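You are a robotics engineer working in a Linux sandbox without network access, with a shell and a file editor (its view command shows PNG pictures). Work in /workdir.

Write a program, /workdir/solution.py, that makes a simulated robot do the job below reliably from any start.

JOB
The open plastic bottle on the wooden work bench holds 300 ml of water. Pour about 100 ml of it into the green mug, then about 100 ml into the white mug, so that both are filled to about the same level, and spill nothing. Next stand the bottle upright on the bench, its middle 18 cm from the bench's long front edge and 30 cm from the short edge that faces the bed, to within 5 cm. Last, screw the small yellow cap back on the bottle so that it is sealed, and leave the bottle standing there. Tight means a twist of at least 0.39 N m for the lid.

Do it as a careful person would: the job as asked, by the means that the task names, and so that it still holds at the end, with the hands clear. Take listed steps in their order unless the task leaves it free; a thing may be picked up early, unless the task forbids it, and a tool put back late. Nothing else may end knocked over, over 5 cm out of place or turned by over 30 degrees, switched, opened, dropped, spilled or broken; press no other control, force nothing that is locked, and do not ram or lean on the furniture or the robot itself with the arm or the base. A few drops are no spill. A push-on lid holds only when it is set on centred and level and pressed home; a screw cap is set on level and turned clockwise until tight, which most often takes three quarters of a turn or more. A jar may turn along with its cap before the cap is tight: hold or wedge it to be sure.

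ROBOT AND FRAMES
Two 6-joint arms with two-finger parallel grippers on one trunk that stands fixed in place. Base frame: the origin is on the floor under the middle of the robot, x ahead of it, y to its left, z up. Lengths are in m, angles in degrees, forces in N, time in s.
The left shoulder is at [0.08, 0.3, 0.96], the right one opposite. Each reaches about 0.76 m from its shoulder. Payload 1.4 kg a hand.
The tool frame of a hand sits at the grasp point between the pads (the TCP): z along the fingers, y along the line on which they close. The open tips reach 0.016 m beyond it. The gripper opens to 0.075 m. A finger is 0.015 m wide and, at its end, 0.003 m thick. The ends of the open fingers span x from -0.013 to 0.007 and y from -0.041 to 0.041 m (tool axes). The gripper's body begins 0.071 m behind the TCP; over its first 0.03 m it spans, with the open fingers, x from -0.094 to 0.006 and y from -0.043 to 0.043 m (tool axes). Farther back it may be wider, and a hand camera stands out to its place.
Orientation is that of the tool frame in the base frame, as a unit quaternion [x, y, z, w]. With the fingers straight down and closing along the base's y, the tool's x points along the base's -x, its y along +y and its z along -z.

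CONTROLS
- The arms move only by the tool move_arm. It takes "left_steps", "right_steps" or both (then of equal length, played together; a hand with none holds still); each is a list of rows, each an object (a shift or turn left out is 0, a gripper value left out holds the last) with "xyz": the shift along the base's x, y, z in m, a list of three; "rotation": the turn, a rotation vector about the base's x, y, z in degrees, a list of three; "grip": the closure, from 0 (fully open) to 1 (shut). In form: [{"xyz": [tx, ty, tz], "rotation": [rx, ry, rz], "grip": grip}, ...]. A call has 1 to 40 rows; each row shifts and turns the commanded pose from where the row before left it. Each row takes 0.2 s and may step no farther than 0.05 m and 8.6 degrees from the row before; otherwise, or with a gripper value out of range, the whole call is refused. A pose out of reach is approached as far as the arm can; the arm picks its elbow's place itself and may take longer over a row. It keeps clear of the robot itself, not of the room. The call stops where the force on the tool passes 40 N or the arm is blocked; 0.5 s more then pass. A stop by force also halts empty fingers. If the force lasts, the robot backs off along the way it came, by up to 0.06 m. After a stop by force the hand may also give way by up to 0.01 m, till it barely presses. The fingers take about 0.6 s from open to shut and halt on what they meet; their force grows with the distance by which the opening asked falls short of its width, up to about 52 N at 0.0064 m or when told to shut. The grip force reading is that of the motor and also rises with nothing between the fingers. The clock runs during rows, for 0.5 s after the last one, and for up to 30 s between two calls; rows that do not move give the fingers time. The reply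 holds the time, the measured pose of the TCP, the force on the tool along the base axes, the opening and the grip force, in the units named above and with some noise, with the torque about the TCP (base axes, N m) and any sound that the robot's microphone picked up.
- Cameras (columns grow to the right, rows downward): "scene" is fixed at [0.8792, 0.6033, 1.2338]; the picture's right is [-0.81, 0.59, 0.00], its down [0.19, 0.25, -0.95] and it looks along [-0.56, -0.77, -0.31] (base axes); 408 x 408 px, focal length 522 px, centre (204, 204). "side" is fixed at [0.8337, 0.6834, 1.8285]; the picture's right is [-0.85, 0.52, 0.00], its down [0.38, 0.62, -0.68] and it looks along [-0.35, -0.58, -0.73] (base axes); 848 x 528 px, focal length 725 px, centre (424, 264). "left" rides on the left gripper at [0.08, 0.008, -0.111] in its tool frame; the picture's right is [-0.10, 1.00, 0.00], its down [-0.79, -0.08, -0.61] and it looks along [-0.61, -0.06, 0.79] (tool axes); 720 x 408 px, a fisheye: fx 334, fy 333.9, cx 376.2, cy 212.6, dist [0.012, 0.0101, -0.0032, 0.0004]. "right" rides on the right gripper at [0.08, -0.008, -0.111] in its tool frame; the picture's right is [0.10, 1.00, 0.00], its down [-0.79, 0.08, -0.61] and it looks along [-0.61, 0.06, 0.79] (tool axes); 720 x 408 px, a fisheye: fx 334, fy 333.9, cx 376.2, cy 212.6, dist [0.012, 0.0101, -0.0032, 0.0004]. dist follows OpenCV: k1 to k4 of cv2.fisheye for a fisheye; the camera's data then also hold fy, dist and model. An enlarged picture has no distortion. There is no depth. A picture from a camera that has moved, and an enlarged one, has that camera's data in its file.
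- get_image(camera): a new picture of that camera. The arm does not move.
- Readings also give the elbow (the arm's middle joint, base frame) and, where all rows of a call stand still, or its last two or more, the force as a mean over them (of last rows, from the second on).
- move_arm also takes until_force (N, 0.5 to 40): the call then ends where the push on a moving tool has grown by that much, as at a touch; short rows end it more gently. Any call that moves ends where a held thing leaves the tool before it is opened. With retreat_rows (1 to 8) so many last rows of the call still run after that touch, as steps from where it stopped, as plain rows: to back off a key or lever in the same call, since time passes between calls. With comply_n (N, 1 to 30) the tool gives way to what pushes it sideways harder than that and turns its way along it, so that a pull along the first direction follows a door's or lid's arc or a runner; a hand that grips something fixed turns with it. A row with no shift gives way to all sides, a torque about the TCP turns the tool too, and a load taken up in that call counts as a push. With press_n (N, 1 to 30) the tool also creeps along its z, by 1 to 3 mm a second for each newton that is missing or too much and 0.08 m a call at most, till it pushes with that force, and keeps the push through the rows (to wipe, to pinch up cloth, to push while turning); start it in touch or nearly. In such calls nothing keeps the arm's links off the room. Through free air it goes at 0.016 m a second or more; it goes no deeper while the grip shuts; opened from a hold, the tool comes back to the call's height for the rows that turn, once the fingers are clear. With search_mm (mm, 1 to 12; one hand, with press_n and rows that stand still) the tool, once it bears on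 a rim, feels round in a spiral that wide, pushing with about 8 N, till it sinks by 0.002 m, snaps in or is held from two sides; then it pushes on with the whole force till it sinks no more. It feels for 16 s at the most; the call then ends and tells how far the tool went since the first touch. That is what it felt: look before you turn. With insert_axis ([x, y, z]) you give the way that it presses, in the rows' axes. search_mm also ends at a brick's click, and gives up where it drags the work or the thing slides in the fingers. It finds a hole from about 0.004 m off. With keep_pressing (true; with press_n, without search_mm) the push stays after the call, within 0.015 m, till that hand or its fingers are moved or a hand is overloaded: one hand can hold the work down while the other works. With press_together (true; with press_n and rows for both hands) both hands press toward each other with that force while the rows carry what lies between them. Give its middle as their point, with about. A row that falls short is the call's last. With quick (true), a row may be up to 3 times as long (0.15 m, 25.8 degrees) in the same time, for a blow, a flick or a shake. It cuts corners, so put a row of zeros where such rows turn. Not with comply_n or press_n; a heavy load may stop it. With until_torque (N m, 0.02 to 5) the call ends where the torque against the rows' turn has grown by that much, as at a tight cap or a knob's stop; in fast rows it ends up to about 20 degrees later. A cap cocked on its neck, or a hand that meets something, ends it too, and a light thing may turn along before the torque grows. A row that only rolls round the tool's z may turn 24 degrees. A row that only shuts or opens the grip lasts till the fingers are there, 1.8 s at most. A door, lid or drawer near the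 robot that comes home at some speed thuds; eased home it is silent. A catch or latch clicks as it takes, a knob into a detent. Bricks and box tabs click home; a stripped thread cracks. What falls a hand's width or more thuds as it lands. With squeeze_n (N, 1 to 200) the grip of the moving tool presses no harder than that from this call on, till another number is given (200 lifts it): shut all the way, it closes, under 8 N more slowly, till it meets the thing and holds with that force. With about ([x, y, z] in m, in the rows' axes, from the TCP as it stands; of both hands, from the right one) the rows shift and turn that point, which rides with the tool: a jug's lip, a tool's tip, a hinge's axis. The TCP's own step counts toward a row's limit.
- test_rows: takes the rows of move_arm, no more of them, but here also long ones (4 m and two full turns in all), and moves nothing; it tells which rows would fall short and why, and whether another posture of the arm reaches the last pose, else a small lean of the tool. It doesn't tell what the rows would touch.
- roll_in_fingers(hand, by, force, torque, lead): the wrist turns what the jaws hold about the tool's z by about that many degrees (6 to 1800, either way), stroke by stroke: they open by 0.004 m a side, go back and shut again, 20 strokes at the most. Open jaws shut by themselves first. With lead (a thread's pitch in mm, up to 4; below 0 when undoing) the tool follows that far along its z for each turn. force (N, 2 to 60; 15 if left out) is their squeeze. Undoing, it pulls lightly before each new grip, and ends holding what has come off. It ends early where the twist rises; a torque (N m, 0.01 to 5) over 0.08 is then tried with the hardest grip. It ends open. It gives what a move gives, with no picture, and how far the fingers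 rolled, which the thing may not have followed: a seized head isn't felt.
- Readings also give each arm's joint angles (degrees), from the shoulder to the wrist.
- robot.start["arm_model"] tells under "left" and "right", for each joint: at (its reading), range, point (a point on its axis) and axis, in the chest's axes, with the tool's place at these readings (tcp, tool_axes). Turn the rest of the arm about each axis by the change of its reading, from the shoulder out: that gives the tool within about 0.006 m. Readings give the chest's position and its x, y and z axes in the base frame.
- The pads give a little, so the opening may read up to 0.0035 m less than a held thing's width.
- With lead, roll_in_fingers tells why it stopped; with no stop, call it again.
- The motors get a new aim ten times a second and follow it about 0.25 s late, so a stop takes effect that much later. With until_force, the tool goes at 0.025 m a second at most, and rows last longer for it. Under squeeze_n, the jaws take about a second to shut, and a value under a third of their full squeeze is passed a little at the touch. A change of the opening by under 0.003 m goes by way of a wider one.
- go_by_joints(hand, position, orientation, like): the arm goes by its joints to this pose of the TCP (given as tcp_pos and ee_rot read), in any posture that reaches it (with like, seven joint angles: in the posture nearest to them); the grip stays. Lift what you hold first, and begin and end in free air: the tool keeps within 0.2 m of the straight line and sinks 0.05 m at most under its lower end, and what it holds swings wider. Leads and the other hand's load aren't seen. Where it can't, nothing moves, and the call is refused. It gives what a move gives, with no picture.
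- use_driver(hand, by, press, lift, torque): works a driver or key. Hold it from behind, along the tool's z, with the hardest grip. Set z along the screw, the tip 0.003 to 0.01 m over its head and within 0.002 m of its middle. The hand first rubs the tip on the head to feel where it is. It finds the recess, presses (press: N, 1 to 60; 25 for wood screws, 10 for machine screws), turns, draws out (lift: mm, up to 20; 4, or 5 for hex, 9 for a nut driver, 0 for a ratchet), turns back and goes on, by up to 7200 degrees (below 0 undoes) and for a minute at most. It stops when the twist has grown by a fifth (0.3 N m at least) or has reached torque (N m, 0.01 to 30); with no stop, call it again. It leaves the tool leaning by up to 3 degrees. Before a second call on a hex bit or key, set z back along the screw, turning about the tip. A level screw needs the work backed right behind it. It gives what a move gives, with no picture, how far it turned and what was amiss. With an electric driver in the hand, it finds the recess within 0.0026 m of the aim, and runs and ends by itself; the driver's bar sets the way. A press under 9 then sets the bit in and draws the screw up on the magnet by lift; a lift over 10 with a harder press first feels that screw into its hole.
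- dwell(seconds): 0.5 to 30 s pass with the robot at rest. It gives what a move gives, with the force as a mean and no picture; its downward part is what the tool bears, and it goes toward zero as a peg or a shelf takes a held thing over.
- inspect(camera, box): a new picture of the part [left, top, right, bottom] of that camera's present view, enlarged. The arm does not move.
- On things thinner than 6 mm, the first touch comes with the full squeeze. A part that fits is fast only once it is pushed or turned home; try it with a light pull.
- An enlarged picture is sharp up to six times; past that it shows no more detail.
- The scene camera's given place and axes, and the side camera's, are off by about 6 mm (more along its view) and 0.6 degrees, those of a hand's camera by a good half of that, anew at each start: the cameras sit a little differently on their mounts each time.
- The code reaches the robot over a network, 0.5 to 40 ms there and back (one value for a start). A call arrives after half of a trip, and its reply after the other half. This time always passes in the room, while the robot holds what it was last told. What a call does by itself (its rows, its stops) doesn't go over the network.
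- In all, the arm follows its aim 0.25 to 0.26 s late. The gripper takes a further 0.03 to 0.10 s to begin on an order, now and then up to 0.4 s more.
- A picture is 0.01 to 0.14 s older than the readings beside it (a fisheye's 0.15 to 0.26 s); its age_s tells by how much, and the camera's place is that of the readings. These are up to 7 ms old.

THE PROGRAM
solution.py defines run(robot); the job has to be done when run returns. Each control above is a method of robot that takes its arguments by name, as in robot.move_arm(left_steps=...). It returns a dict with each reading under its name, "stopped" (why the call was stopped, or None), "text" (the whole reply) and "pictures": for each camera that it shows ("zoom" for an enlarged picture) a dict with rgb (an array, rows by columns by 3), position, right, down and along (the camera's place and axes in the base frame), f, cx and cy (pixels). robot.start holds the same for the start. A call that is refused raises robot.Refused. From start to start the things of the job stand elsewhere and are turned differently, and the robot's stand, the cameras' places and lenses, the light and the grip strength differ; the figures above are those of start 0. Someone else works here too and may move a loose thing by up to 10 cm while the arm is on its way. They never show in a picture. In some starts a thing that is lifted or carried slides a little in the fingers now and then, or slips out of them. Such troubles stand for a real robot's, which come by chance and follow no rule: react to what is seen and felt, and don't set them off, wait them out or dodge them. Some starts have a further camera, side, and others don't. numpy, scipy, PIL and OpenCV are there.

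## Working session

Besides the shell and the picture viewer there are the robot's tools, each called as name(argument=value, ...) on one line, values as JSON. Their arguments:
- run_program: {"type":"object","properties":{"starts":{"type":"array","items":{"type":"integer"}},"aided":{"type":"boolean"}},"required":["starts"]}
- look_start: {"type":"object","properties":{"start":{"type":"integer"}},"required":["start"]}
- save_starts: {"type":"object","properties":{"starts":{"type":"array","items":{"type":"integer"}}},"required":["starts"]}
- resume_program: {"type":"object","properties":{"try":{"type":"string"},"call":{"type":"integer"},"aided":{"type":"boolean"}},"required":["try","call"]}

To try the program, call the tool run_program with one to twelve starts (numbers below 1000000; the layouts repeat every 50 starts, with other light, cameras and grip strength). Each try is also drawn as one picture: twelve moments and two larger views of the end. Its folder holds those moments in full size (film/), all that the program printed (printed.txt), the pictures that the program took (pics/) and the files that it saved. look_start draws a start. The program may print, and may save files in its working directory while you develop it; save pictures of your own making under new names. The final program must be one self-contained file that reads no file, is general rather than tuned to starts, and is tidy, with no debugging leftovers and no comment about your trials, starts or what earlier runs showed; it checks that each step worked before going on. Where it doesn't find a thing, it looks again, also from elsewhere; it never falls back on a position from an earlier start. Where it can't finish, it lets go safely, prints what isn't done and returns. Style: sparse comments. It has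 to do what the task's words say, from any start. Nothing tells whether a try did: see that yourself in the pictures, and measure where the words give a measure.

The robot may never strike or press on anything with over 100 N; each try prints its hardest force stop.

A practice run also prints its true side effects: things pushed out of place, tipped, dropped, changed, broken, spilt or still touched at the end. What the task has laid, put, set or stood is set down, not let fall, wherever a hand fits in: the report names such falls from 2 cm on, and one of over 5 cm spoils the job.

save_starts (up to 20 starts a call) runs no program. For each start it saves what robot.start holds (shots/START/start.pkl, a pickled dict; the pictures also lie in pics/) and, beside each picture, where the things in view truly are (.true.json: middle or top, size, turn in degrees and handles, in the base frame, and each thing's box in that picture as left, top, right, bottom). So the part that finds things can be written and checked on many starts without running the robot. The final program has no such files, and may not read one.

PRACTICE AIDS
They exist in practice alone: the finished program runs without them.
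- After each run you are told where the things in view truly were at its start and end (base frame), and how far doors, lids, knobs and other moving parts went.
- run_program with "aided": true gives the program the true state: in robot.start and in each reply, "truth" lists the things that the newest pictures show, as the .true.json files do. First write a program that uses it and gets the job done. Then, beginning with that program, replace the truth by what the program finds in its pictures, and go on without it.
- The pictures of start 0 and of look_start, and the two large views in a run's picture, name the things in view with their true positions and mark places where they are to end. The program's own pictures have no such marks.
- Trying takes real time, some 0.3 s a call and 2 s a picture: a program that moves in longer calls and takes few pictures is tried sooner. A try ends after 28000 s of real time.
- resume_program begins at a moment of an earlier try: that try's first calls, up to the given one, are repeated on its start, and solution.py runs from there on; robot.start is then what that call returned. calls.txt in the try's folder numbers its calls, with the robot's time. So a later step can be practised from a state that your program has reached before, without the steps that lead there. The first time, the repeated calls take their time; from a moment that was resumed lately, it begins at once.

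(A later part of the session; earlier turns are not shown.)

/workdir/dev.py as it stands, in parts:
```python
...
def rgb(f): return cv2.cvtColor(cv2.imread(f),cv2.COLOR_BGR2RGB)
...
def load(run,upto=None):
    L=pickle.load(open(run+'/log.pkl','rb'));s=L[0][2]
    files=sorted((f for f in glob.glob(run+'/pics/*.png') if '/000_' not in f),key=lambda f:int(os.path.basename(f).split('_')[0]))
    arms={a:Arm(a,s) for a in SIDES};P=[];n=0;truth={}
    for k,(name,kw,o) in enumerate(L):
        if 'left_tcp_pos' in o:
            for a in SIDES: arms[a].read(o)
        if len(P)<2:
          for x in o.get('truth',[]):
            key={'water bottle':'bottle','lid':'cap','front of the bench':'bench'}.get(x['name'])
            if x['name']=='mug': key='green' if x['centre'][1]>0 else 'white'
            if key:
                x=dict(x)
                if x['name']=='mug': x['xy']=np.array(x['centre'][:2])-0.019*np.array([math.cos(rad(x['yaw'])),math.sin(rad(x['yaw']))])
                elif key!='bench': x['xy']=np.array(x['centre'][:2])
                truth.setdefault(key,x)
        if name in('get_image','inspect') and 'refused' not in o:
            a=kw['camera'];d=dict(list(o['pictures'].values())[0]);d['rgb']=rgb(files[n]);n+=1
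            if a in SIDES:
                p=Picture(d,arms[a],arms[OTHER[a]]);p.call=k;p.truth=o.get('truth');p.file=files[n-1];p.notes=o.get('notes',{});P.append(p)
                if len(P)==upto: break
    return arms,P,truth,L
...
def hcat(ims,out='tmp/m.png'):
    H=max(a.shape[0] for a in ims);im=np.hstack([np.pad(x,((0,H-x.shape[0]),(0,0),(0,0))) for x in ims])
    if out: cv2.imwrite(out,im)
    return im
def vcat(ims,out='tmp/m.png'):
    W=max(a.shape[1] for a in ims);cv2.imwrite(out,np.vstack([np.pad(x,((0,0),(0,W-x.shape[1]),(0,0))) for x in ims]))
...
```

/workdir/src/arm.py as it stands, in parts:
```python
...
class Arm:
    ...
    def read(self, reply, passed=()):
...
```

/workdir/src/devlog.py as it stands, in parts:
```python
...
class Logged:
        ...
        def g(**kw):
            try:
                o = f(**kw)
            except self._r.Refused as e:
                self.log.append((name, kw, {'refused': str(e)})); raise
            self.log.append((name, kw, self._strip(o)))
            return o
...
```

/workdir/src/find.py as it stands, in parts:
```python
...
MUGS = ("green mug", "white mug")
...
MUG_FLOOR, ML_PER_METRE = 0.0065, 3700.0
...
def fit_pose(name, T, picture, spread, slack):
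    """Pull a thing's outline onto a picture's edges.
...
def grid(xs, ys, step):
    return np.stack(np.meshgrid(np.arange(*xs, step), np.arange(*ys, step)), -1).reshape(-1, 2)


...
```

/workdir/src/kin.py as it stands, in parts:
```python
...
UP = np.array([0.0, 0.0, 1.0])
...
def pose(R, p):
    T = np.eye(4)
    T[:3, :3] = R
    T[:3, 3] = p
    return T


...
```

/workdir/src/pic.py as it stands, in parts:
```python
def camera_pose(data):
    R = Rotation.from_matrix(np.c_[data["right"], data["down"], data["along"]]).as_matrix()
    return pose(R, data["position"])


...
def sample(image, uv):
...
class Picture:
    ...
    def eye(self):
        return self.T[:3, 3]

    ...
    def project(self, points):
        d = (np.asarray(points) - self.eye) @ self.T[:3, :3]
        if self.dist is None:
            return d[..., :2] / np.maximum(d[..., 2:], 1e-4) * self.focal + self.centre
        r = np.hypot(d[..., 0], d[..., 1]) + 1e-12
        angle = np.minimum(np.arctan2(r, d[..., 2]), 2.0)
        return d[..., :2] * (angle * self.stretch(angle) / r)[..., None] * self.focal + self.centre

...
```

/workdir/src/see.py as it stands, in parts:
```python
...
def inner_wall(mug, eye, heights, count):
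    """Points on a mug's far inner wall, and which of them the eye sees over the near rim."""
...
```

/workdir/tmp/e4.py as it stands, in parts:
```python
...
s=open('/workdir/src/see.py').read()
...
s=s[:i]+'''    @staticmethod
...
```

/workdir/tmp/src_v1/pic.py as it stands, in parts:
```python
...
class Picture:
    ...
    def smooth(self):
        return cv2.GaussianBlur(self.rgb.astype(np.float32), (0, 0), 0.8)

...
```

run_program(starts=[11652,15215,17447,3559,5771,17129,19548,8555,4096,9514,19461,19232])

```text
start 11652: the program ran to its end; ended at 525 s after 449 calls; force stops 0; side effects: none; picture: runs/028_start11652/film.png
truly, at the start (base frame, m): water bottle middle [0.489, 0.07, 0.866], turned -116.0 degrees; mug middle [0.438, 0.198, 0.807], turned 93.0 degrees; mug middle [0.427, -0.051, 0.807], turned -172.0 degrees; front of the bench top [0.36, 0.5, 0.76], turned -90.0 degrees; purple sleep mask middle [0.601, 0.33, 0.763], its own corners [[0.569, 0.405, 0.763], [0.541, 0.274, 0.763], [0.628, 0.258, 0.763], [0.655, 0.385, 0.763]], 91% lying open; right bench drawer middle [0.478, 0.279, 0.646], slid to 0.0 (shut 0.0, open 0.39); lid middle [0.59, 0.13, 0.766], turned -90.0 degrees; blue sleep mask middle [0.748, 0.267, 0.768], its own corners [[0.797, 0.269, 0.763], [0.797, 0.269, 0.768], [0.712, 0.29, 0.768], [0.712, 0.291, 0.763]], 46% lying open; purple sleep mask middle [0.596, 0.6, 0.763], its own corners [[0.54, 0.66, 0.763], [0.559, 0.528, 0.763], [0.646, 0.541, 0.763], [0.628, 0.67, 0.763]], 91% lying open
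truly, at the end (base frame, m): water bottle middle [0.416, 0.058, 0.866], turned -86.0 degrees; mug middle [0.438, 0.198, 0.807], turned 93.0 degrees; mug middle [0.48, -0.085, 0.807], turned -165.0 degrees; front of the bench top [0.36, 0.5, 0.76], turned -90.0 degrees; lid middle [0.416, 0.058, 0.97], turned 1.0 degrees; purple sleep mask middle [0.601, 0.33, 0.763], its own corners [[0.569, 0.405, 0.763], [0.541, 0.274, 0.763], [0.628, 0.258, 0.763], [0.655, 0.385, 0.763]], 91% lying open
truly, parts that move: right bench drawer slides from 0 (shut) to 390 (open) mm: 0 at the start, 0 to 0 on the way, 0 at the end; upper mask drawer slides from 0 (shut) to 170 (open) mm: 0 at the start, 0 to 0 on the way, 0 at the end; lower mask drawer slides from 0 (shut) to 170 (open) mm: 0 at the start, 0 to 0 on the way, 0 at the end
The green mug holds about 100 ml, going by its waterline.
Trouble: the white mug does not show where it was.
The white mug holds about 104 ml, going by its waterline.
Trouble: the bottle has slipped in the fingers.
The cap is tight, at a twist of about 0.72 N m.
The bottle stands 0.6 cm from its place.

start 15215: the program ran to its end; ended at 427 s after 375 calls; force stops 0; side effects: none; picture: runs/028_start15215/film.png
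truly, at the start (base frame, m): water bottle middle [0.579, -0.061, 0.866], turned 5.0 degrees; mug middle [0.522, 0.127, 0.807], turned -52.0 degrees; mug middle [0.522, -0.183, 0.807], turned 75.0 degrees; front of the bench top [0.46, 0.45, 0.76], turned -90.0 degrees; purple sleep mask middle [0.701, 0.28, 0.763], its own corners [[0.669, 0.355, 0.763], [0.641, 0.224, 0.763], [0.728, 0.208, 0.763], [0.755, 0.335, 0.763]], 91% lying open; lid middle [0.69, 0.08, 0.766], turned -90.0 degrees; purple sleep mask middle [0.696, 0.55, 0.763], its own corners [[0.64, 0.61, 0.763], [0.659, 0.478, 0.763], [0.746, 0.491, 0.763], [0.728, 0.62, 0.763]], 91% lying open
truly, at the end (base frame, m): water bottle middle [0.515, -0.002, 0.866], turned 74.0 degrees; mug middle [0.522, 0.127, 0.807], turned -52.0 degrees; mug middle [0.522, -0.183, 0.807], turned 75.0 degrees; front of the bench top [0.46, 0.45, 0.76], turned -90.0 degrees; lid middle [0.515, -0.002, 0.97], turned -4.0 degrees
truly, parts that move: right bench drawer slides from 0 (shut) to 390 (open) mm: 0 at the start, 0 to 0 on the way, 0 at the end; upper mask drawer slides from 0 (shut) to 170 (open) mm: 0 at the start, 0 to 0 on the way, 0 at the end; lower mask drawer slides from 0 (shut) to 170 (open) mm: 0 at the start, 0 to 0 on the way, 0 at the end
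The green mug holds about 100 ml, going by its waterline.
The white mug holds about 98 ml, going by its waterline.
The cap is tight, at a twist of about 0.71 N m.
The bottle stands 0.6 cm from its place.

start 17447: the program ran to its end; ended at 430 s after 400 calls; force stops 0; side effects: none; picture: runs/028_start17447/film.png
truly, at the start (base frame, m): water bottle middle [0.494, 0.098, 0.866], turned 92.0 degrees; mug middle [0.478, 0.303, 0.807], turned 63.0 degrees; mug middle [0.402, -0.213, 0.807], turned 126.0 degrees; front of the bench top [0.41, 0.45, 0.76], turned -90.0 degrees; purple sleep mask middle [0.651, 0.28, 0.763], its own corners [[0.619, 0.355, 0.763], [0.591, 0.224, 0.763], [0.678, 0.208, 0.763], [0.705, 0.335, 0.763]], 91% lying open; lid middle [0.64, 0.08, 0.766], turned -90.0 degrees; purple sleep mask middle [0.646, 0.55, 0.763], its own corners [[0.59, 0.61, 0.763], [0.609, 0.478, 0.763], [0.696, 0.491, 0.763], [0.678, 0.62, 0.763]], 91% lying open; blue sleep mask middle [0.798, 0.217, 0.768], its own corners [[0.847, 0.219, 0.763], [0.847, 0.219, 0.768], [0.762, 0.24, 0.768], [0.762, 0.241, 0.763]], 46% lying open
truly, at the end (base frame, m): water bottle middle [0.468, 0.002, 0.866], turned 80.0 degrees; mug middle [0.478, 0.303, 0.807], turned 63.0 degrees; mug middle [0.402, -0.213, 0.807], turned 126.0 degrees; front of the bench top [0.41, 0.45, 0.76], turned -90.0 degrees; lid middle [0.468, 0.002, 0.97], turned -39.0 degrees
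truly, parts that move: right bench drawer slides from 0 (shut) to 390 (open) mm: 0 at the start, 0 to 0 on the way, 0 at the end; upper mask drawer slides from 0 (shut) to 170 (open) mm: 0 at the start, 0 to 0 on the way, 0 at the end; lower mask drawer slides from 0 (shut) to 170 (open) mm: 0 at the start, 0 to 0 on the way, 0 at the end
The green mug holds about 102 ml, going by its waterline.
The white mug holds about 107 ml, going by its waterline.
The cap is tight, at a twist of about 0.75 N m.
The bottle stands 0.7 cm from its place.

start 3559: the program ran to its end; ended at 400 s after 361 calls; force stops 0; side effects: none; picture: runs/028_start3559/film.png
truly, at the start (base frame, m): water bottle middle [0.542, 0.039, 0.866], turned -87.0 degrees; mug middle [0.408, 0.185, 0.807], turned -59.0 degrees; mug middle [0.535, -0.225, 0.807], turned 33.0 degrees; front of the bench top [0.46, 0.4, 0.76], turned -90.0 degrees; right bench drawer middle [0.578, 0.179, 0.646], slid to 0.0 (shut 0.0, open 0.39); purple sleep mask middle [0.701, 0.23, 0.763], its own corners [[0.669, 0.305, 0.763], [0.641, 0.174, 0.763], [0.728, 0.158, 0.763], [0.755, 0.285, 0.763]], 91% lying open; purple sleep mask middle [0.696, 0.5, 0.763], its own corners [[0.64, 0.56, 0.763], [0.659, 0.428, 0.763], [0.746, 0.441, 0.763], [0.728, 0.57, 0.763]], 91% lying open; lid middle [0.69, 0.03, 0.766], turned -90.0 degrees
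truly, at the end (base frame, m): water bottle middle [0.512, -0.052, 0.866], turned -98.0 degrees; mug middle [0.408, 0.185, 0.807], turned -59.0 degrees; mug middle [0.535, -0.225, 0.807], turned 33.0 degrees; front of the bench top [0.46, 0.4, 0.76], turned -90.0 degrees; lid middle [0.512, -0.052, 0.97], turned -19.0 degrees
truly, parts that move: right bench drawer slides from 0 (shut) to 390 (open) mm: 0 at the start, 0 to 0 on the way, 0 at the end; upper mask drawer slides from 0 (shut) to 170 (open) mm: 0 at the start, 0 to 0 on the way, 0 at the end; lower mask drawer slides from 0 (shut) to 170 (open) mm: 0 at the start, 0 to 0 on the way, 0 at the end
The green mug holds about 100 ml, going by its waterline.
The white mug holds about 98 ml, going by its waterline.
The cap is tight, at a twist of about 0.72 N m.
The bottle stands 0.3 cm from its place.

start 5771: the program ran to its end; ended at 463 s after 453 calls; force stops 0; side effects: none; picture: runs/028_start5771/film.png
truly, at the start (base frame, m): water bottle middle [0.514, 0.063, 0.866], turned -169.0 degrees; mug middle [0.539, 0.281, 0.807], turned 39.0 degrees; mug middle [0.474, -0.23, 0.807], turned 116.0 degrees; front of the bench top [0.51, 0.45, 0.76], turned -90.0 degrees; purple sleep mask middle [0.751, 0.28, 0.763], its own corners [[0.719, 0.355, 0.763], [0.691, 0.224, 0.763], [0.778, 0.208, 0.763], [0.805, 0.335, 0.763]], 91% lying open; lid middle [0.74, 0.08, 0.766], turned -90.0 degrees; purple sleep mask middle [0.746, 0.55, 0.763], its own corners [[0.69, 0.61, 0.763], [0.709, 0.478, 0.763], [0.796, 0.491, 0.763], [0.778, 0.62, 0.763]], 91% lying open
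truly, at the end (base frame, m): water bottle middle [0.565, 0.005, 0.866], turned -173.0 degrees; mug middle [0.539, 0.281, 0.807], turned 39.0 degrees; mug middle [0.474, -0.23, 0.807], turned 116.0 degrees; front of the bench top [0.51, 0.45, 0.76], turned -90.0 degrees; lid middle [0.565, 0.005, 0.97], turned -8.0 degrees
truly, parts that move: right bench drawer slides from 0 (shut) to 390 (open) mm: 0 at the start, 0 to 0 on the way, 0 at the end; upper mask drawer slides from 0 (shut) to 170 (open) mm: 0 at the start, 0 to 0 on the way, 0 at the end; lower mask drawer slides from 0 (shut) to 170 (open) mm: 0 at the start, 0 to 0 on the way, 0 at the end
The green mug holds about 103 ml, going by its waterline.
The white mug holds about 102 ml, going by its waterline.
The cap is tight, at a twist of about 0.72 N m.
The bottle stands 0.5 cm from its place.

start 17129: the program ran to its end; ended at 394 s after 352 calls; force stops 0; side effects: none; picture: runs/028_start17129/film.png
truly, at the start (base frame, m): water bottle middle [0.556, -0.117, 0.866], turned 19.0 degrees; mug middle [0.519, 0.096, 0.807], turned -9.0 degrees; mug middle [0.551, -0.273, 0.807], turned -36.0 degrees; front of the bench top [0.46, 0.4, 0.76], turned -90.0 degrees; purple sleep mask middle [0.701, 0.23, 0.763], its own corners [[0.669, 0.305, 0.763], [0.641, 0.174, 0.763], [0.728, 0.158, 0.763], [0.755, 0.285, 0.763]], 91% lying open; purple sleep mask middle [0.696, 0.5, 0.763], its own corners [[0.64, 0.56, 0.763], [0.659, 0.428, 0.763], [0.746, 0.441, 0.763], [0.728, 0.57, 0.763]], 91% lying open; lid middle [0.69, 0.03, 0.766], turned -90.0 degrees
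truly, at the end (base frame, m): water bottle middle [0.511, -0.052, 0.866], turned 16.0 degrees; mug middle [0.519, 0.096, 0.807], turned -9.0 degrees; mug middle [0.551, -0.272, 0.807], turned -36.0 degrees; front of the bench top [0.46, 0.4, 0.76], turned -90.0 degrees; lid middle [0.511, -0.052, 0.97], turned -2.0 degrees
truly, parts that move: right bench drawer slides from 0 (shut) to 390 (open) mm: 0 at the start, 0 to 0 on the way, 0 at the end; upper mask drawer slides from 0 (shut) to 170 (open) mm: 0 at the start, 0 to 0 on the way, 0 at the end; lower mask drawer slides from 0 (shut) to 170 (open) mm: 0 at the start, 0 to 0 on the way, 0 at the end
The green mug holds about 101 ml, going by its waterline.
The white mug holds about 100 ml, going by its waterline.
The cap is tight, at a twist of about 0.72 N m.
The bottle stands 0.6 cm from its place.

start 19548: the program ran to its end; ended at 446 s after 420 calls; force stops 0; side effects: none; picture: runs/028_start19548/film.png
truly, at the start (base frame, m): water bottle middle [0.474, 0.17, 0.866], turned 67.0 degrees; mug middle [0.476, 0.306, 0.807], turned 75.0 degrees; mug middle [0.411, -0.158, 0.807], turned 84.0 degrees; front of the bench top [0.41, 0.5, 0.76], turned -90.0 degrees; purple sleep mask middle [0.651, 0.33, 0.763], its own corners [[0.619, 0.405, 0.763], [0.591, 0.274, 0.763], [0.678, 0.258, 0.763], [0.705, 0.385, 0.763]], 91% lying open; lid middle [0.64, 0.13, 0.766], turned -90.0 degrees; purple sleep mask middle [0.646, 0.6, 0.763], its own corners [[0.59, 0.66, 0.763], [0.609, 0.528, 0.763], [0.696, 0.541, 0.763], [0.678, 0.67, 0.763]], 91% lying open; blue sleep mask middle [0.798, 0.267, 0.768], its own corners [[0.847, 0.269, 0.763], [0.847, 0.269, 0.768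], [0.762, 0.29, 0.768], [0.762, 0.291, 0.763]], 46% lying open
truly, at the end (base frame, m): water bottle middle [0.46, 0.051, 0.866], turned -12.0 degrees; mug middle [0.476, 0.306, 0.807], turned 75.0 degrees; mug middle [0.411, -0.158, 0.807], turned 84.0 degrees; front of the bench top [0.41, 0.5, 0.76], turned -90.0 degrees; lid middle [0.46, 0.051, 0.97], turned -40.0 degrees
truly, parts that move: right bench drawer slides from 0 (shut) to 390 (open) mm: 0 at the start, 0 to 0 on the way, 0 at the end; upper mask drawer slides from 0 (shut) to 170 (open) mm: 0 at the start, 0 to 0 on the way, 0 at the end; lower mask drawer slides from 0 (shut) to 170 (open) mm: 0 at the start, 0 to 0 on the way, 0 at the end
The green mug holds about 99 ml, going by its waterline.
The white mug holds about 97 ml, going by its waterline.
The cap is tight, at a twist of about 0.70 N m.
The bottle stands 0.2 cm from its place.

start 8555: the program ran to its end; ended at 453 s after 406 calls; force stops 0; side effects: none; picture: runs/028_start8555/film.png
truly, at the start (base frame, m): water bottle middle [0.472, -0.076, 0.866], turned 3.0 degrees; mug middle [0.369, 0.236, 0.807], turned -88.0 degrees; mug middle [0.439, -0.195, 0.807], turned -103.0 degrees; front of the bench top [0.41, 0.45, 0.76], turned -90.0 degrees; purple sleep mask middle [0.651, 0.28, 0.763], its own corners [[0.619, 0.355, 0.763], [0.591, 0.224, 0.763], [0.678, 0.208, 0.763], [0.705, 0.335, 0.763]], 91% lying open; right bench drawer middle [0.528, 0.229, 0.646], slid to 0.0 (shut 0.0, open 0.39); lid middle [0.64, 0.08, 0.766], turned -90.0 degrees; purple sleep mask middle [0.646, 0.55, 0.763], its own corners [[0.59, 0.61, 0.763], [0.609, 0.478, 0.763], [0.696, 0.491, 0.763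], [0.678, 0.62, 0.763]], 91% lying open; blue sleep mask middle [0.798, 0.217, 0.768], its own corners [[0.847, 0.219, 0.763], [0.847, 0.219, 0.768], [0.762, 0.24, 0.768], [0.762, 0.241, 0.763]], 46% lying open
truly, at the end (base frame, m): water bottle middle [0.459, 0.0, 0.866], turned 25.0 degrees; mug middle [0.369, 0.236, 0.807], turned -88.0 degrees; mug middle [0.439, -0.195, 0.807], turned -103.0 degrees; front of the bench top [0.41, 0.45, 0.76], turned -90.0 degrees; lid middle [0.459, 0.0, 0.97], turned -45.0 degrees
truly, parts that move: right bench drawer slides from 0 (shut) to 390 (open) mm: 0 at the start, 0 to 0 on the way, 0 at the end; upper mask drawer slides from 0 (shut) to 170 (open) mm: 0 at the start, 0 to 0 on the way, 0 at the end; lower mask drawer slides from 0 (shut) to 170 (open) mm: 0 at the start, 0 to 0 on the way, 0 at the end
The green mug holds about 104 ml, going by its waterline.
The white mug holds about 106 ml, going by its waterline.
The cap is tight, at a twist of about 0.75 N m.
The bottle stands 0.3 cm from its place.

start 4096: the program ran to its end; ended at 471 s after 426 calls; force stops 0; side effects: none; picture: runs/028_start4096/film.png
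truly, at the start (base frame, m): water bottle middle [0.524, 0.07, 0.866], turned 63.0 degrees; mug middle [0.416, 0.151, 0.807], turned -83.0 degrees; mug middle [0.395, -0.198, 0.807], turned 103.0 degrees; front of the bench top [0.41, 0.4, 0.76], turned -90.0 degrees; purple sleep mask middle [0.651, 0.23, 0.763], its own corners [[0.619, 0.305, 0.763], [0.591, 0.174, 0.763], [0.678, 0.158, 0.763], [0.705, 0.285, 0.763]], 91% lying open; purple sleep mask middle [0.646, 0.5, 0.763], its own corners [[0.59, 0.56, 0.763], [0.609, 0.428, 0.763], [0.696, 0.441, 0.763], [0.678, 0.57, 0.763]], 91% lying open; lid middle [0.64, 0.03, 0.766], turned -90.0 degrees; blue sleep mask middle [0.798, 0.167, 0.768], its own corners [[0.847, 0.169, 0.763], [0.847, 0.169, 0.768], [0.762, 0.19, 0.768], [0.762, 0.191, 0.763]], 46% lying open
truly, at the end (base frame, m): water bottle middle [0.458, -0.046, 0.866], turned 86.0 degrees; mug middle [0.416, 0.151, 0.807], turned -83.0 degrees; mug middle [0.395, -0.198, 0.807], turned 103.0 degrees; front of the bench top [0.41, 0.4, 0.76], turned -90.0 degrees; lid middle [0.458, -0.046, 0.97], turned -6.0 degrees
truly, parts that move: upper mask drawer slides from 0 (shut) to 170 (open) mm: 0 at the start, 0 to 0 on the way, 0 at the end; lower mask drawer slides from 0 (shut) to 170 (open) mm: 0 at the start, 0 to 0 on the way, 0 at the end; right bench drawer slides from 0 (shut) to 390 (open) mm: 0 at the start, 0 to 0 on the way, 0 at the end
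The green mug holds about 97 ml, going by its waterline.
Trouble: the bottle has slipped in the fingers.
The white mug holds about 100 ml, going by its waterline.
The cap is tight, at a twist of about 0.70 N m.
The bottle stands 0.5 cm from its place.

start 9514: the program ran to its end; ended at 415 s after 383 calls; force stops 0; side effects: none; picture: runs/028_start9514/film.png
truly, at the start (base frame, m): water bottle middle [0.527, 0.017, 0.866], turned 91.0 degrees; mug middle [0.406, 0.09, 0.807], turned -101.0 degrees; mug middle [0.459, -0.245, 0.807], turned 99.0 degrees; front of the bench top [0.41, 0.4, 0.76], turned -90.0 degrees; purple sleep mask middle [0.651, 0.23, 0.763], its own corners [[0.619, 0.305, 0.763], [0.591, 0.174, 0.763], [0.678, 0.158, 0.763], [0.705, 0.285, 0.763]], 91% lying open; purple sleep mask middle [0.646, 0.5, 0.763], its own corners [[0.59, 0.56, 0.763], [0.609, 0.428, 0.763], [0.696, 0.441, 0.763], [0.678, 0.57, 0.763]], 91% lying open; lid middle [0.64, 0.03, 0.766], turned -90.0 degrees; blue sleep mask middle [0.798, 0.167, 0.768], its own corners [[0.847, 0.169, 0.763], [0.847, 0.169, 0.768], [0.762, 0.19, 0.768], [0.762, 0.191, 0.763]], 46% lying open
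truly, at the end (base frame, m): water bottle middle [0.458, -0.056, 0.866], turned 77.0 degrees; mug middle [0.406, 0.09, 0.807], turned -101.0 degrees; mug middle [0.459, -0.245, 0.807], turned 99.0 degrees; front of the bench top [0.41, 0.4, 0.76], turned -90.0 degrees; lid middle [0.458, -0.056, 0.97], turned -36.0 degrees
truly, parts that move: right bench drawer slides from 0 (shut) to 390 (open) mm: 0 at the start, 0 to 0 on the way, 0 at the end; upper mask drawer slides from 0 (shut) to 170 (open) mm: 0 at the start, 0 to 0 on the way, 0 at the end; lower mask drawer slides from 0 (shut) to 170 (open) mm: 0 at the start, 0 to 0 on the way, 0 at the end
The green mug holds about 102 ml, going by its waterline.
The white mug holds about 99 ml, going by its waterline.
The cap is tight, at a twist of about 0.72 N m.
The bottle stands 0.6 cm from its place.

start 19461: the program ran to its end; ended at 449 s after 394 calls; force stops 0; side effects: none; picture: runs/028_start19461/film.png
truly, at the start (base frame, m): water bottle middle [0.445, -0.005, 0.866], turned -58.0 degrees; mug middle [0.392, 0.168, 0.807], turned -54.0 degrees; mug middle [0.395, -0.25, 0.807], turned -124.0 degrees; front of the bench top [0.41, 0.35, 0.76], turned -90.0 degrees; purple sleep mask middle [0.651, 0.18, 0.763], its own corners [[0.619, 0.255, 0.763], [0.591, 0.124, 0.763], [0.678, 0.108, 0.763], [0.705, 0.235, 0.763]], 91% lying open; purple sleep mask middle [0.646, 0.45, 0.763], its own corners [[0.59, 0.51, 0.763], [0.609, 0.378, 0.763], [0.696, 0.391, 0.763], [0.678, 0.52, 0.763]], 91% lying open; right bench drawer middle [0.528, 0.129, 0.646], slid to 0.0 (shut 0.0, open 0.39); lid middle [0.64, -0.02, 0.766], turned -90.0 degrees
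truly, at the end (base frame, m): water bottle middle [0.468, -0.101, 0.866], turned -58.0 degrees; mug middle [0.392, 0.168, 0.807], turned -54.0 degrees; mug middle [0.395, -0.25, 0.807], turned -123.0 degrees; front of the bench top [0.41, 0.35, 0.76], turned -90.0 degrees; lid middle [0.468, -0.101, 0.97], turned -13.0 degrees
truly, parts that move: right bench drawer slides from 0 (shut) to 390 (open) mm: 0 at the start, 0 to 0 on the way, 0 at the end; upper mask drawer slides from 0 (shut) to 170 (open) mm: 0 at the start, 0 to 0 on the way, 0 at the end; lower mask drawer slides from 0 (shut) to 170 (open) mm: 0 at the start, 0 to 0 on the way, 0 at the end
The green mug holds about 100 ml, going by its waterline.
The white mug holds about 98 ml, going by its waterline.
The cap is tight, at a twist of about 0.69 N m.
The bottle stands 0.7 cm from its place.

start 19232: the program ran to its end; ended at 515 s after 462 calls; force stops 0; side effects: none; picture: runs/028_start19232/film.png
truly, at the start (base frame, m): water bottle middle [0.478, 0.064, 0.866], turned 121.0 degrees; mug middle [0.331, 0.161, 0.807], turned 115.0 degrees; mug middle [0.395, -0.143, 0.807], turned 52.0 degrees; front of the bench top [0.36, 0.45, 0.76], turned -90.0 degrees; purple sleep mask middle [0.601, 0.28, 0.763], its own corners [[0.569, 0.355, 0.763], [0.541, 0.224, 0.763], [0.628, 0.208, 0.763], [0.655, 0.335, 0.763]], 91% lying open; lid middle [0.59, 0.08, 0.766], turned -90.0 degrees; purple sleep mask middle [0.596, 0.55, 0.763], its own corners [[0.54, 0.61, 0.763], [0.559, 0.478, 0.763], [0.646, 0.491, 0.763], [0.628, 0.62, 0.763]], 91% lying open; blue sleep mask middle [0.748, 0.217, 0.768], its own corners [[0.797, 0.219, 0.763], [0.797, 0.219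, 0.768], [0.712, 0.24, 0.768], [0.712, 0.241, 0.763]], 46% lying open
truly, at the end (base frame, m): water bottle middle [0.423, -0.004, 0.866], turned 179.0 degrees; mug middle [0.331, 0.161, 0.807], turned 115.0 degrees; mug middle [0.395, -0.143, 0.807], turned 52.0 degrees; front of the bench top [0.36, 0.45, 0.76], turned -90.0 degrees; lid middle [0.423, -0.004, 0.97], turned -48.0 degrees; purple sleep mask middle [0.601, 0.28, 0.763], its own corners [[0.569, 0.355, 0.763], [0.541, 0.224, 0.763], [0.628, 0.208, 0.763], [0.655, 0.335, 0.763]], 91% lying open
truly, parts that move: upper mask drawer slides from 0 (shut) to 170 (open) mm: 0 at the start, 0 to 0 on the way, 0 at the end; lower mask drawer slides from 0 (shut) to 170 (open) mm: 0 at the start, 0 to 0 on the way, 0 at the end
The green mug holds about 98 ml, going by its waterline.
Trouble: the bottle has slipped in the fingers.
The white mug holds about 106 ml, going by its waterline.
The cap is tight, at a twist of about 0.70 N m.
The bottle stands 1.4 cm from its place.
```

```bash
cd /workdir; r=runs/028_start11652; ls $r $r/film | head -30; sed -n 100,112p $r/calls.txt | cut -c1-200; ls $r/pics | sed -n 100,112p; cat $r/pics/$(ls $r/pics | grep zoom.json | sed -n 30p) | head -c 900; cat tmp/w1.py
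```

```text
runs/028_start11652:
calls.txt
film
film.png
pics
printed.txt
solution.py

runs/028_start11652/film:
00_0s.png
01_26s.png
02_57s.png
03_83s.png
04_105s.png
05_131s.png
06_172s.png
07_223s.png
08_281s.png
09_351s.png
10_434s.png
11_525s.png
100 112.2 s move_arm
101 112.2 s inspect
102 113.0 s move_arm
103 113.1 s inspect
104 113.8 s move_arm
105 113.9 s inspect
106 113.9 s inspect
107 114.7 s move_arm
108 114.7 s inspect
109 115.6 s move_arm
110 115.6 s inspect
111 116.3 s move_arm
112 116.4 s inspect
094_zoom.png
095_zoom.json
095_zoom.png
099_zoom.json
099_zoom.png
101_zoom.json
101_zoom.png
103_zoom.json
103_zoom.png
104_zoom.json
104_zoom.png
106_zoom.json
106_zoom.png
{"position": [0.3473, 0.1672, 1.0019], "right": [-0.9212, 0.2798, 0.2705], "down": [0.3794, 0.8001, 0.4646], "along": [-0.0864, 0.5306, -0.8432], "f": 297.5, "cx": 638.0, "cy": 638.0, "age_s": 0.216}import sys;sys.path.insert(0,'/workdir')
import dev,re
from dev import *
dev.say=lambda *a:0
# cache unwrapped mug walls for all pours of some runs
def pours(run):
    out=[]
    for l in open(run+'/say.txt'):
        w=l.split()
        if w[0]=='fill': out.append((' '.join(w[1:3]),w[3],[]))
        if w[0]=='level': out[-1][2].append((int(w[1])-1,float(w[2]),float(w[3]),None if w[5]=='None' else float(w[5])))
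    return out
heights=np.arange(0.004,0.075,0.0004)
for run in sys.argv[1:]:
    PS=pours(run);calls={r[0] for p in PS for r in p[2]}
    if not calls: continue
    job,P,L=load3(run,calls);dev.say=lambda *a:0
    res=[]
    for name,side,rows in PS:
        if not rows: continue
        mug=standing(P[rows[0][0]].notes['place'][name]);R=[]
        for k,t,tilt,v in rows:
            p=P[k];m=sight(name,mug,p,1.0)
            if m is None: print('lost',run,k);continue
            mug=m
            wall,seen=inner_wall(mug,p.eye,heights[:,None],120);uv=p.project(wall)
            o=p.other;held=p.other_held;tool=o.tool_at(p.other_q+o.model[:6])
            balls=np.c_[apply(tool,held[:,:3]),held[:,3]]
            seen=seen&p.shows(uv)&in_sight(p.eye,wall,balls)
            R.append(dict(k=k,t=t,tilt=tilt,v=v,rgb=sample(p.smooth,uv).astype(np.float16),seen=seen,eye=apply(inverse(mug),p.eye)))
        res.append((name,side,R))
    pickle.dump(res,open('tmp/wall_'+os.path.basename(run)+'.pkl','wb'));print(run,[(n,len(R)) for n,s,R in res],flush=True)
```

View /workdir/runs/028_start11652/film.png

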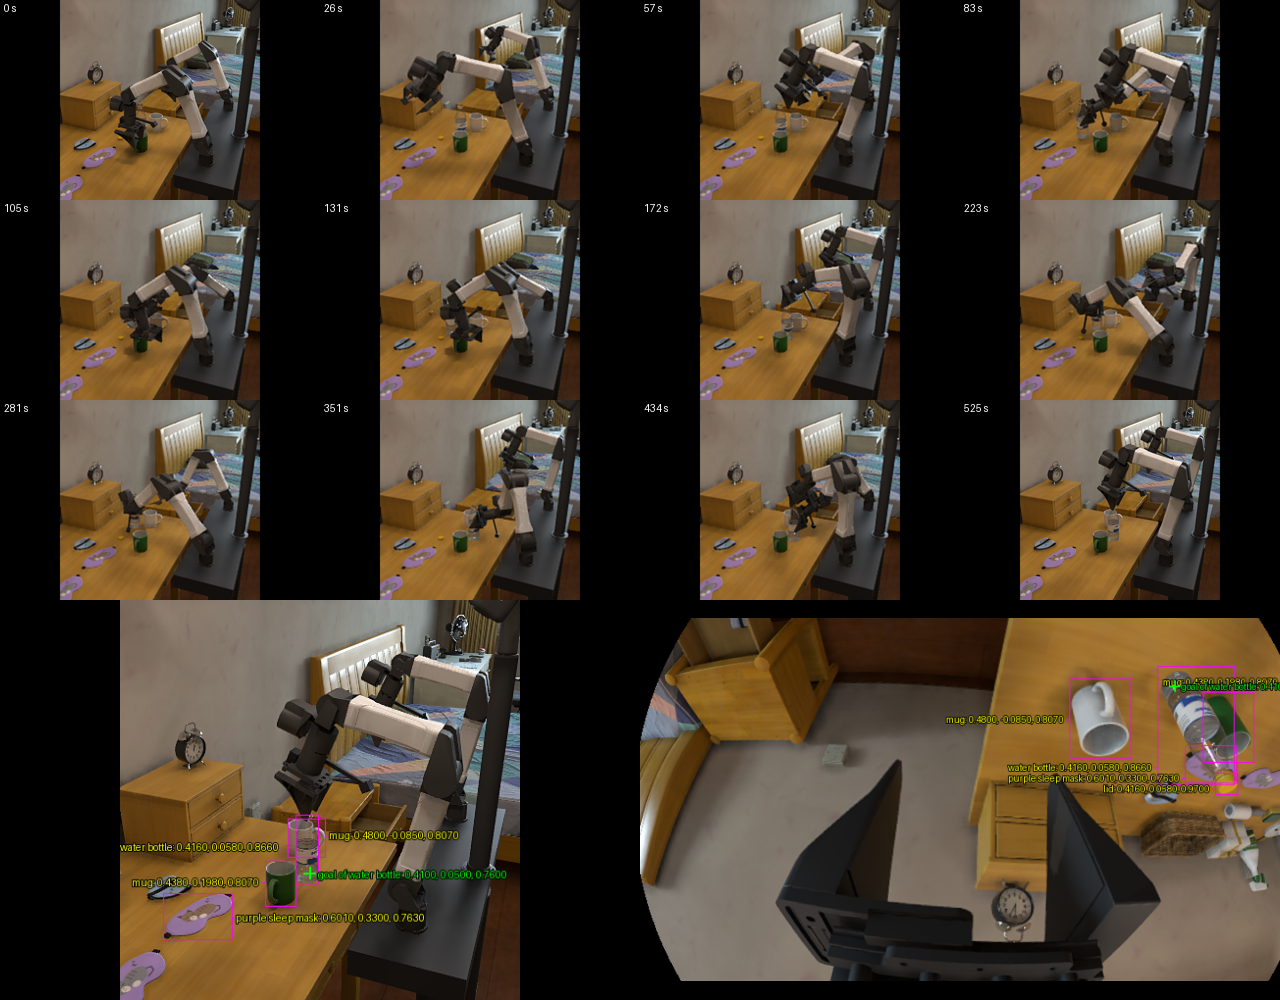

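```bash
cd /workdir && cat > tmp/f1.py <<'EOF'
exec(open('dev.py').read())
say=lambda *a:0
class A: pass
class Z(Picture):
    def __init__(s,f,wood):
        d=json.load(open(f[:-4]+'.json'));s.dist=None
        s.rgb=cv2.resize(rgb(f).astype(np.float32),None,fx=.5,fy=.5,interpolation=cv2.INTER_AREA);s.smooth=cv2.GaussianBlur(s.rgb,(0,0),.8)
        s.focal=np.array([d['f']]*2)*.5;s.centre=np.array([d['cx'],d['cy']])*.5-.5;s.T=camera_pose(d);s.arm=A();s.half=math.atan(d['cx']/d['f'])
        px=s.smooth.reshape(-1,3);w=px[(px[:,0]>1.9*px[:,2])&(px[:,0]>1.1*px[:,1])];s.arm.wood=np.median(w if len(w)>100 else px,0)
        s.clear=np.ones(s.rgb.shape[:2],np.uint8)
tiles=[]
for run in sys.argv[1:]:
    C=[l.split() for l in open(run+'/calls.txt') if l[0].isdigit()];names=[c[3] for c in C]
    files=sorted((f for f in glob.glob(run+'/pics/*.png') if '/000_' not in f),key=lambda f:int(os.path.basename(f).split('_')[0]))
    ks=[k for k,n in enumerate(names) if n in('inspect','get_image')];assert len(ks)==len(files);F=dict(zip(ks,files))
    ends=[k+2 for k in range(len(names)-3) if names[k:k+4]==['dwell','inspect','inspect','move_arm']]
    for k in ends:
        p=Z(F[k],None);best=None
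        for name in MUGS:
          for sc in (.92,1,1.08):
            for sh in grid((-.02,.021),(-.02,.021),.02):
              T=pose(np.eye(3),p.eye+p.T[:3,2]*sc*0.072/p.half-0.065*UP+p.T[:3,:2]@sh)
              T,share,shown=fit_pose(name,T,p,np.array([.04,.04,.001,.02,.02,.02]),0.01)
              if best is None or share>best[0]: best=(share,name,T)
        share,name,T=best
        H=np.arange(0.065,0.006,-0.0003);wall,seen=inner_wall(T,p.eye,H[:,None],150)
        w=sample(p.smooth,p.project(wall));r=np.log(w+4)@[1,0,-1];r=ndimage.gaussian_filter(r,(2,2))
        lo,hi=np.percentile(r[seen],[8,88]);g=cv2.cvtColor((255*((r-lo)/(hi-lo)).clip(0,1)*seen).astype(np.uint8),cv2.COLOR_GRAY2BGR)
        for v,col in((80,(0,160,255)),(100,(0,255,0)),(120,(0,160,255))):
            y=int(round((0.065-MUG_FLOOR-v/ML_PER_METRE)/0.0003));g[y,::6]=col;g[y,:12]=col;g[y,-12:]=col
        cv2.putText(g,f"{run.split('start')[1]} {name[0]} {share:.2f}",(2,12),0,0.42,(0,0,255));tiles.append(np.pad(g,((0,3),(0,3),(0,0))))
vcat([hcat(tiles[i:i+8],None) for i in range(0,len(tiles),8)])
EOF
python3 tmp/f1.py runs/028*
```

```text
Traceback (most recent call last):
  File "/workdir/tmp/f1.py", line 18, in <module>
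    p=Z(F[k],None);best=None
  File "/workdir/tmp/f1.py", line 6, in __init__
    d=json.load(open(f[:-4]+'.json'));s.dist=None
      ^^^^
NameError: name 'json' is not defined. Did you forget to import 'json'?
```

View /workdir/tmp/m.png

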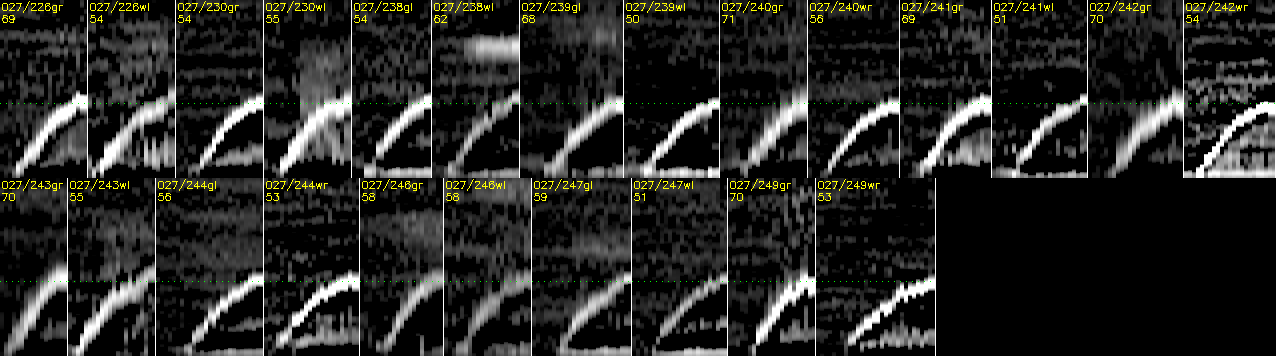

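```bash
cd /workdir && sed -i '1i import json' tmp/f1.py && python3 tmp/f1.py runs/028*
```

```text
Traceback (most recent call last):
  File "/workdir/tmp/f1.py", line 29, in <module>
    lo,hi=np.percentile(r[seen],[8,88]);g=cv2.cvtColor((255*((r-lo)/(hi-lo)).clip(0,1)*seen).astype(np.uint8),cv2.COLOR_GRAY2BGR)
          ~~~~~~~~~~~~~^^^^^^^^^^^^^^^^
IndexError: index -1 is out of bounds for axis 0 with size 0
```

```bash
cd /workdir && sed -i 's/lo,hi=np.percentile(r\[seen\],\[8,88\])/seen=seen if seen.any() else ~seen;lo,hi=np.percentile(r[seen],[8,88]);raw.append(cv2.resize(br(p,0.8),(200,200)))/; s/^tiles=\[\]/tiles=[];raw=[]/' tmp/f1.py && echo "vcat([hcat(raw[i:i+8],None) for i in range(0,len(raw),8)],'tmp/m2.png')" >> tmp/f1.py && python3 tmp/f1.py runs/028*
```

```text
/workdir/tmp/f1.py:29: RuntimeWarning: invalid value encountered in divide
  seen=seen if seen.any() else ~seen;lo,hi=np.percentile(r[seen],[8,88]);raw.append(cv2.resize(br(p,0.8),(200,200)));g=cv2.cvtColor((255*((r-lo)/(hi-lo)).clip(0,1)*seen).astype(np.uint8),cv2.COLOR_GRAY2BGR)
/workdir/tmp/f1.py:29: RuntimeWarning: invalid value encountered in cast
  seen=seen if seen.any() else ~seen;lo,hi=np.percentile(r[seen],[8,88]);raw.append(cv2.resize(br(p,0.8),(200,200)));g=cv2.cvtColor((255*((r-lo)/(hi-lo)).clip(0,1)*seen).astype(np.uint8),cv2.COLOR_GRAY2BGR)
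/workdir/tmp/f1.py:29: RuntimeWarning: divide by zero encountered in divide
  seen=seen if seen.any() else ~seen;lo,hi=np.percentile(r[seen],[8,88]);raw.append(cv2.resize(br(p,0.8),(200,200)));g=cv2.cvtColor((255*((r-lo)/(hi-lo)).clip(0,1)*seen).astype(np.uint8),cv2.COLOR_GRAY2BGR)
```

View /workdir/tmp/m2.png

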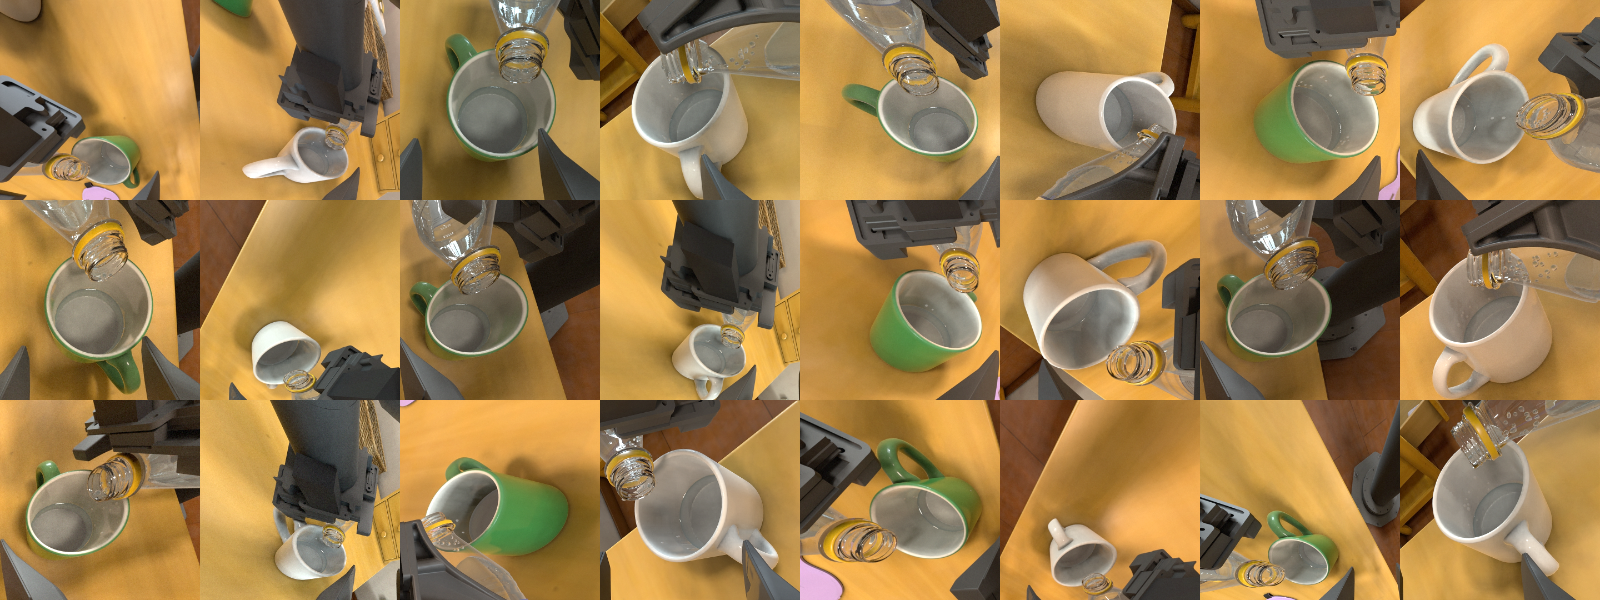

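save_starts(starts=[11652,15215,17447,3559,5771,17129,19548,8555,4096,9514,19461,19232])

```text
shots/11652: start.pkl, pics/000_scene.true.json, pics/000_right.true.json, pics/000_left.true.json, pics/000_side.true.json
shots/15215: start.pkl, pics/000_scene.true.json, pics/000_right.true.json, pics/000_left.true.json, pics/000_side.true.json
shots/17447: start.pkl, pics/000_scene.true.json, pics/000_right.true.json, pics/000_left.true.json
shots/3559: start.pkl, pics/000_scene.true.json, pics/000_right.true.json, pics/000_left.true.json, pics/000_side.true.json
shots/5771: start.pkl, pics/000_scene.true.json, pics/000_right.true.json, pics/000_left.true.json, pics/000_side.true.json
shots/17129: start.pkl, pics/000_scene.true.json, pics/000_right.true.json, pics/000_left.true.json, pics/000_side.true.json
shots/19548: start.pkl, pics/000_scene.true.json, pics/000_right.true.json, pics/000_left.true.json, pics/000_side.true.json
shots/8555: start.pkl, pics/000_scene.true.json, pics/000_right.true.json, pics/000_left.true.json, pics/000_side.true.json
shots/4096: start.pkl, pics/000_scene.true.json, pics/000_right.true.json, pics/000_left.true.json, pics/000_side.true.json
shots/9514: start.pkl, pics/000_scene.true.json, pics/000_right.true.json, pics/000_left.true.json, pics/000_side.true.json
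shots/19461: start.pkl, pics/000_scene.true.json, pics/000_right.true.json, pics/000_left.true.json, pics/000_side.true.json
shots/19232: start.pkl, pics/000_scene.true.json, pics/000_right.true.json, pics/000_left.true.json, pics/000_side.true.json
```

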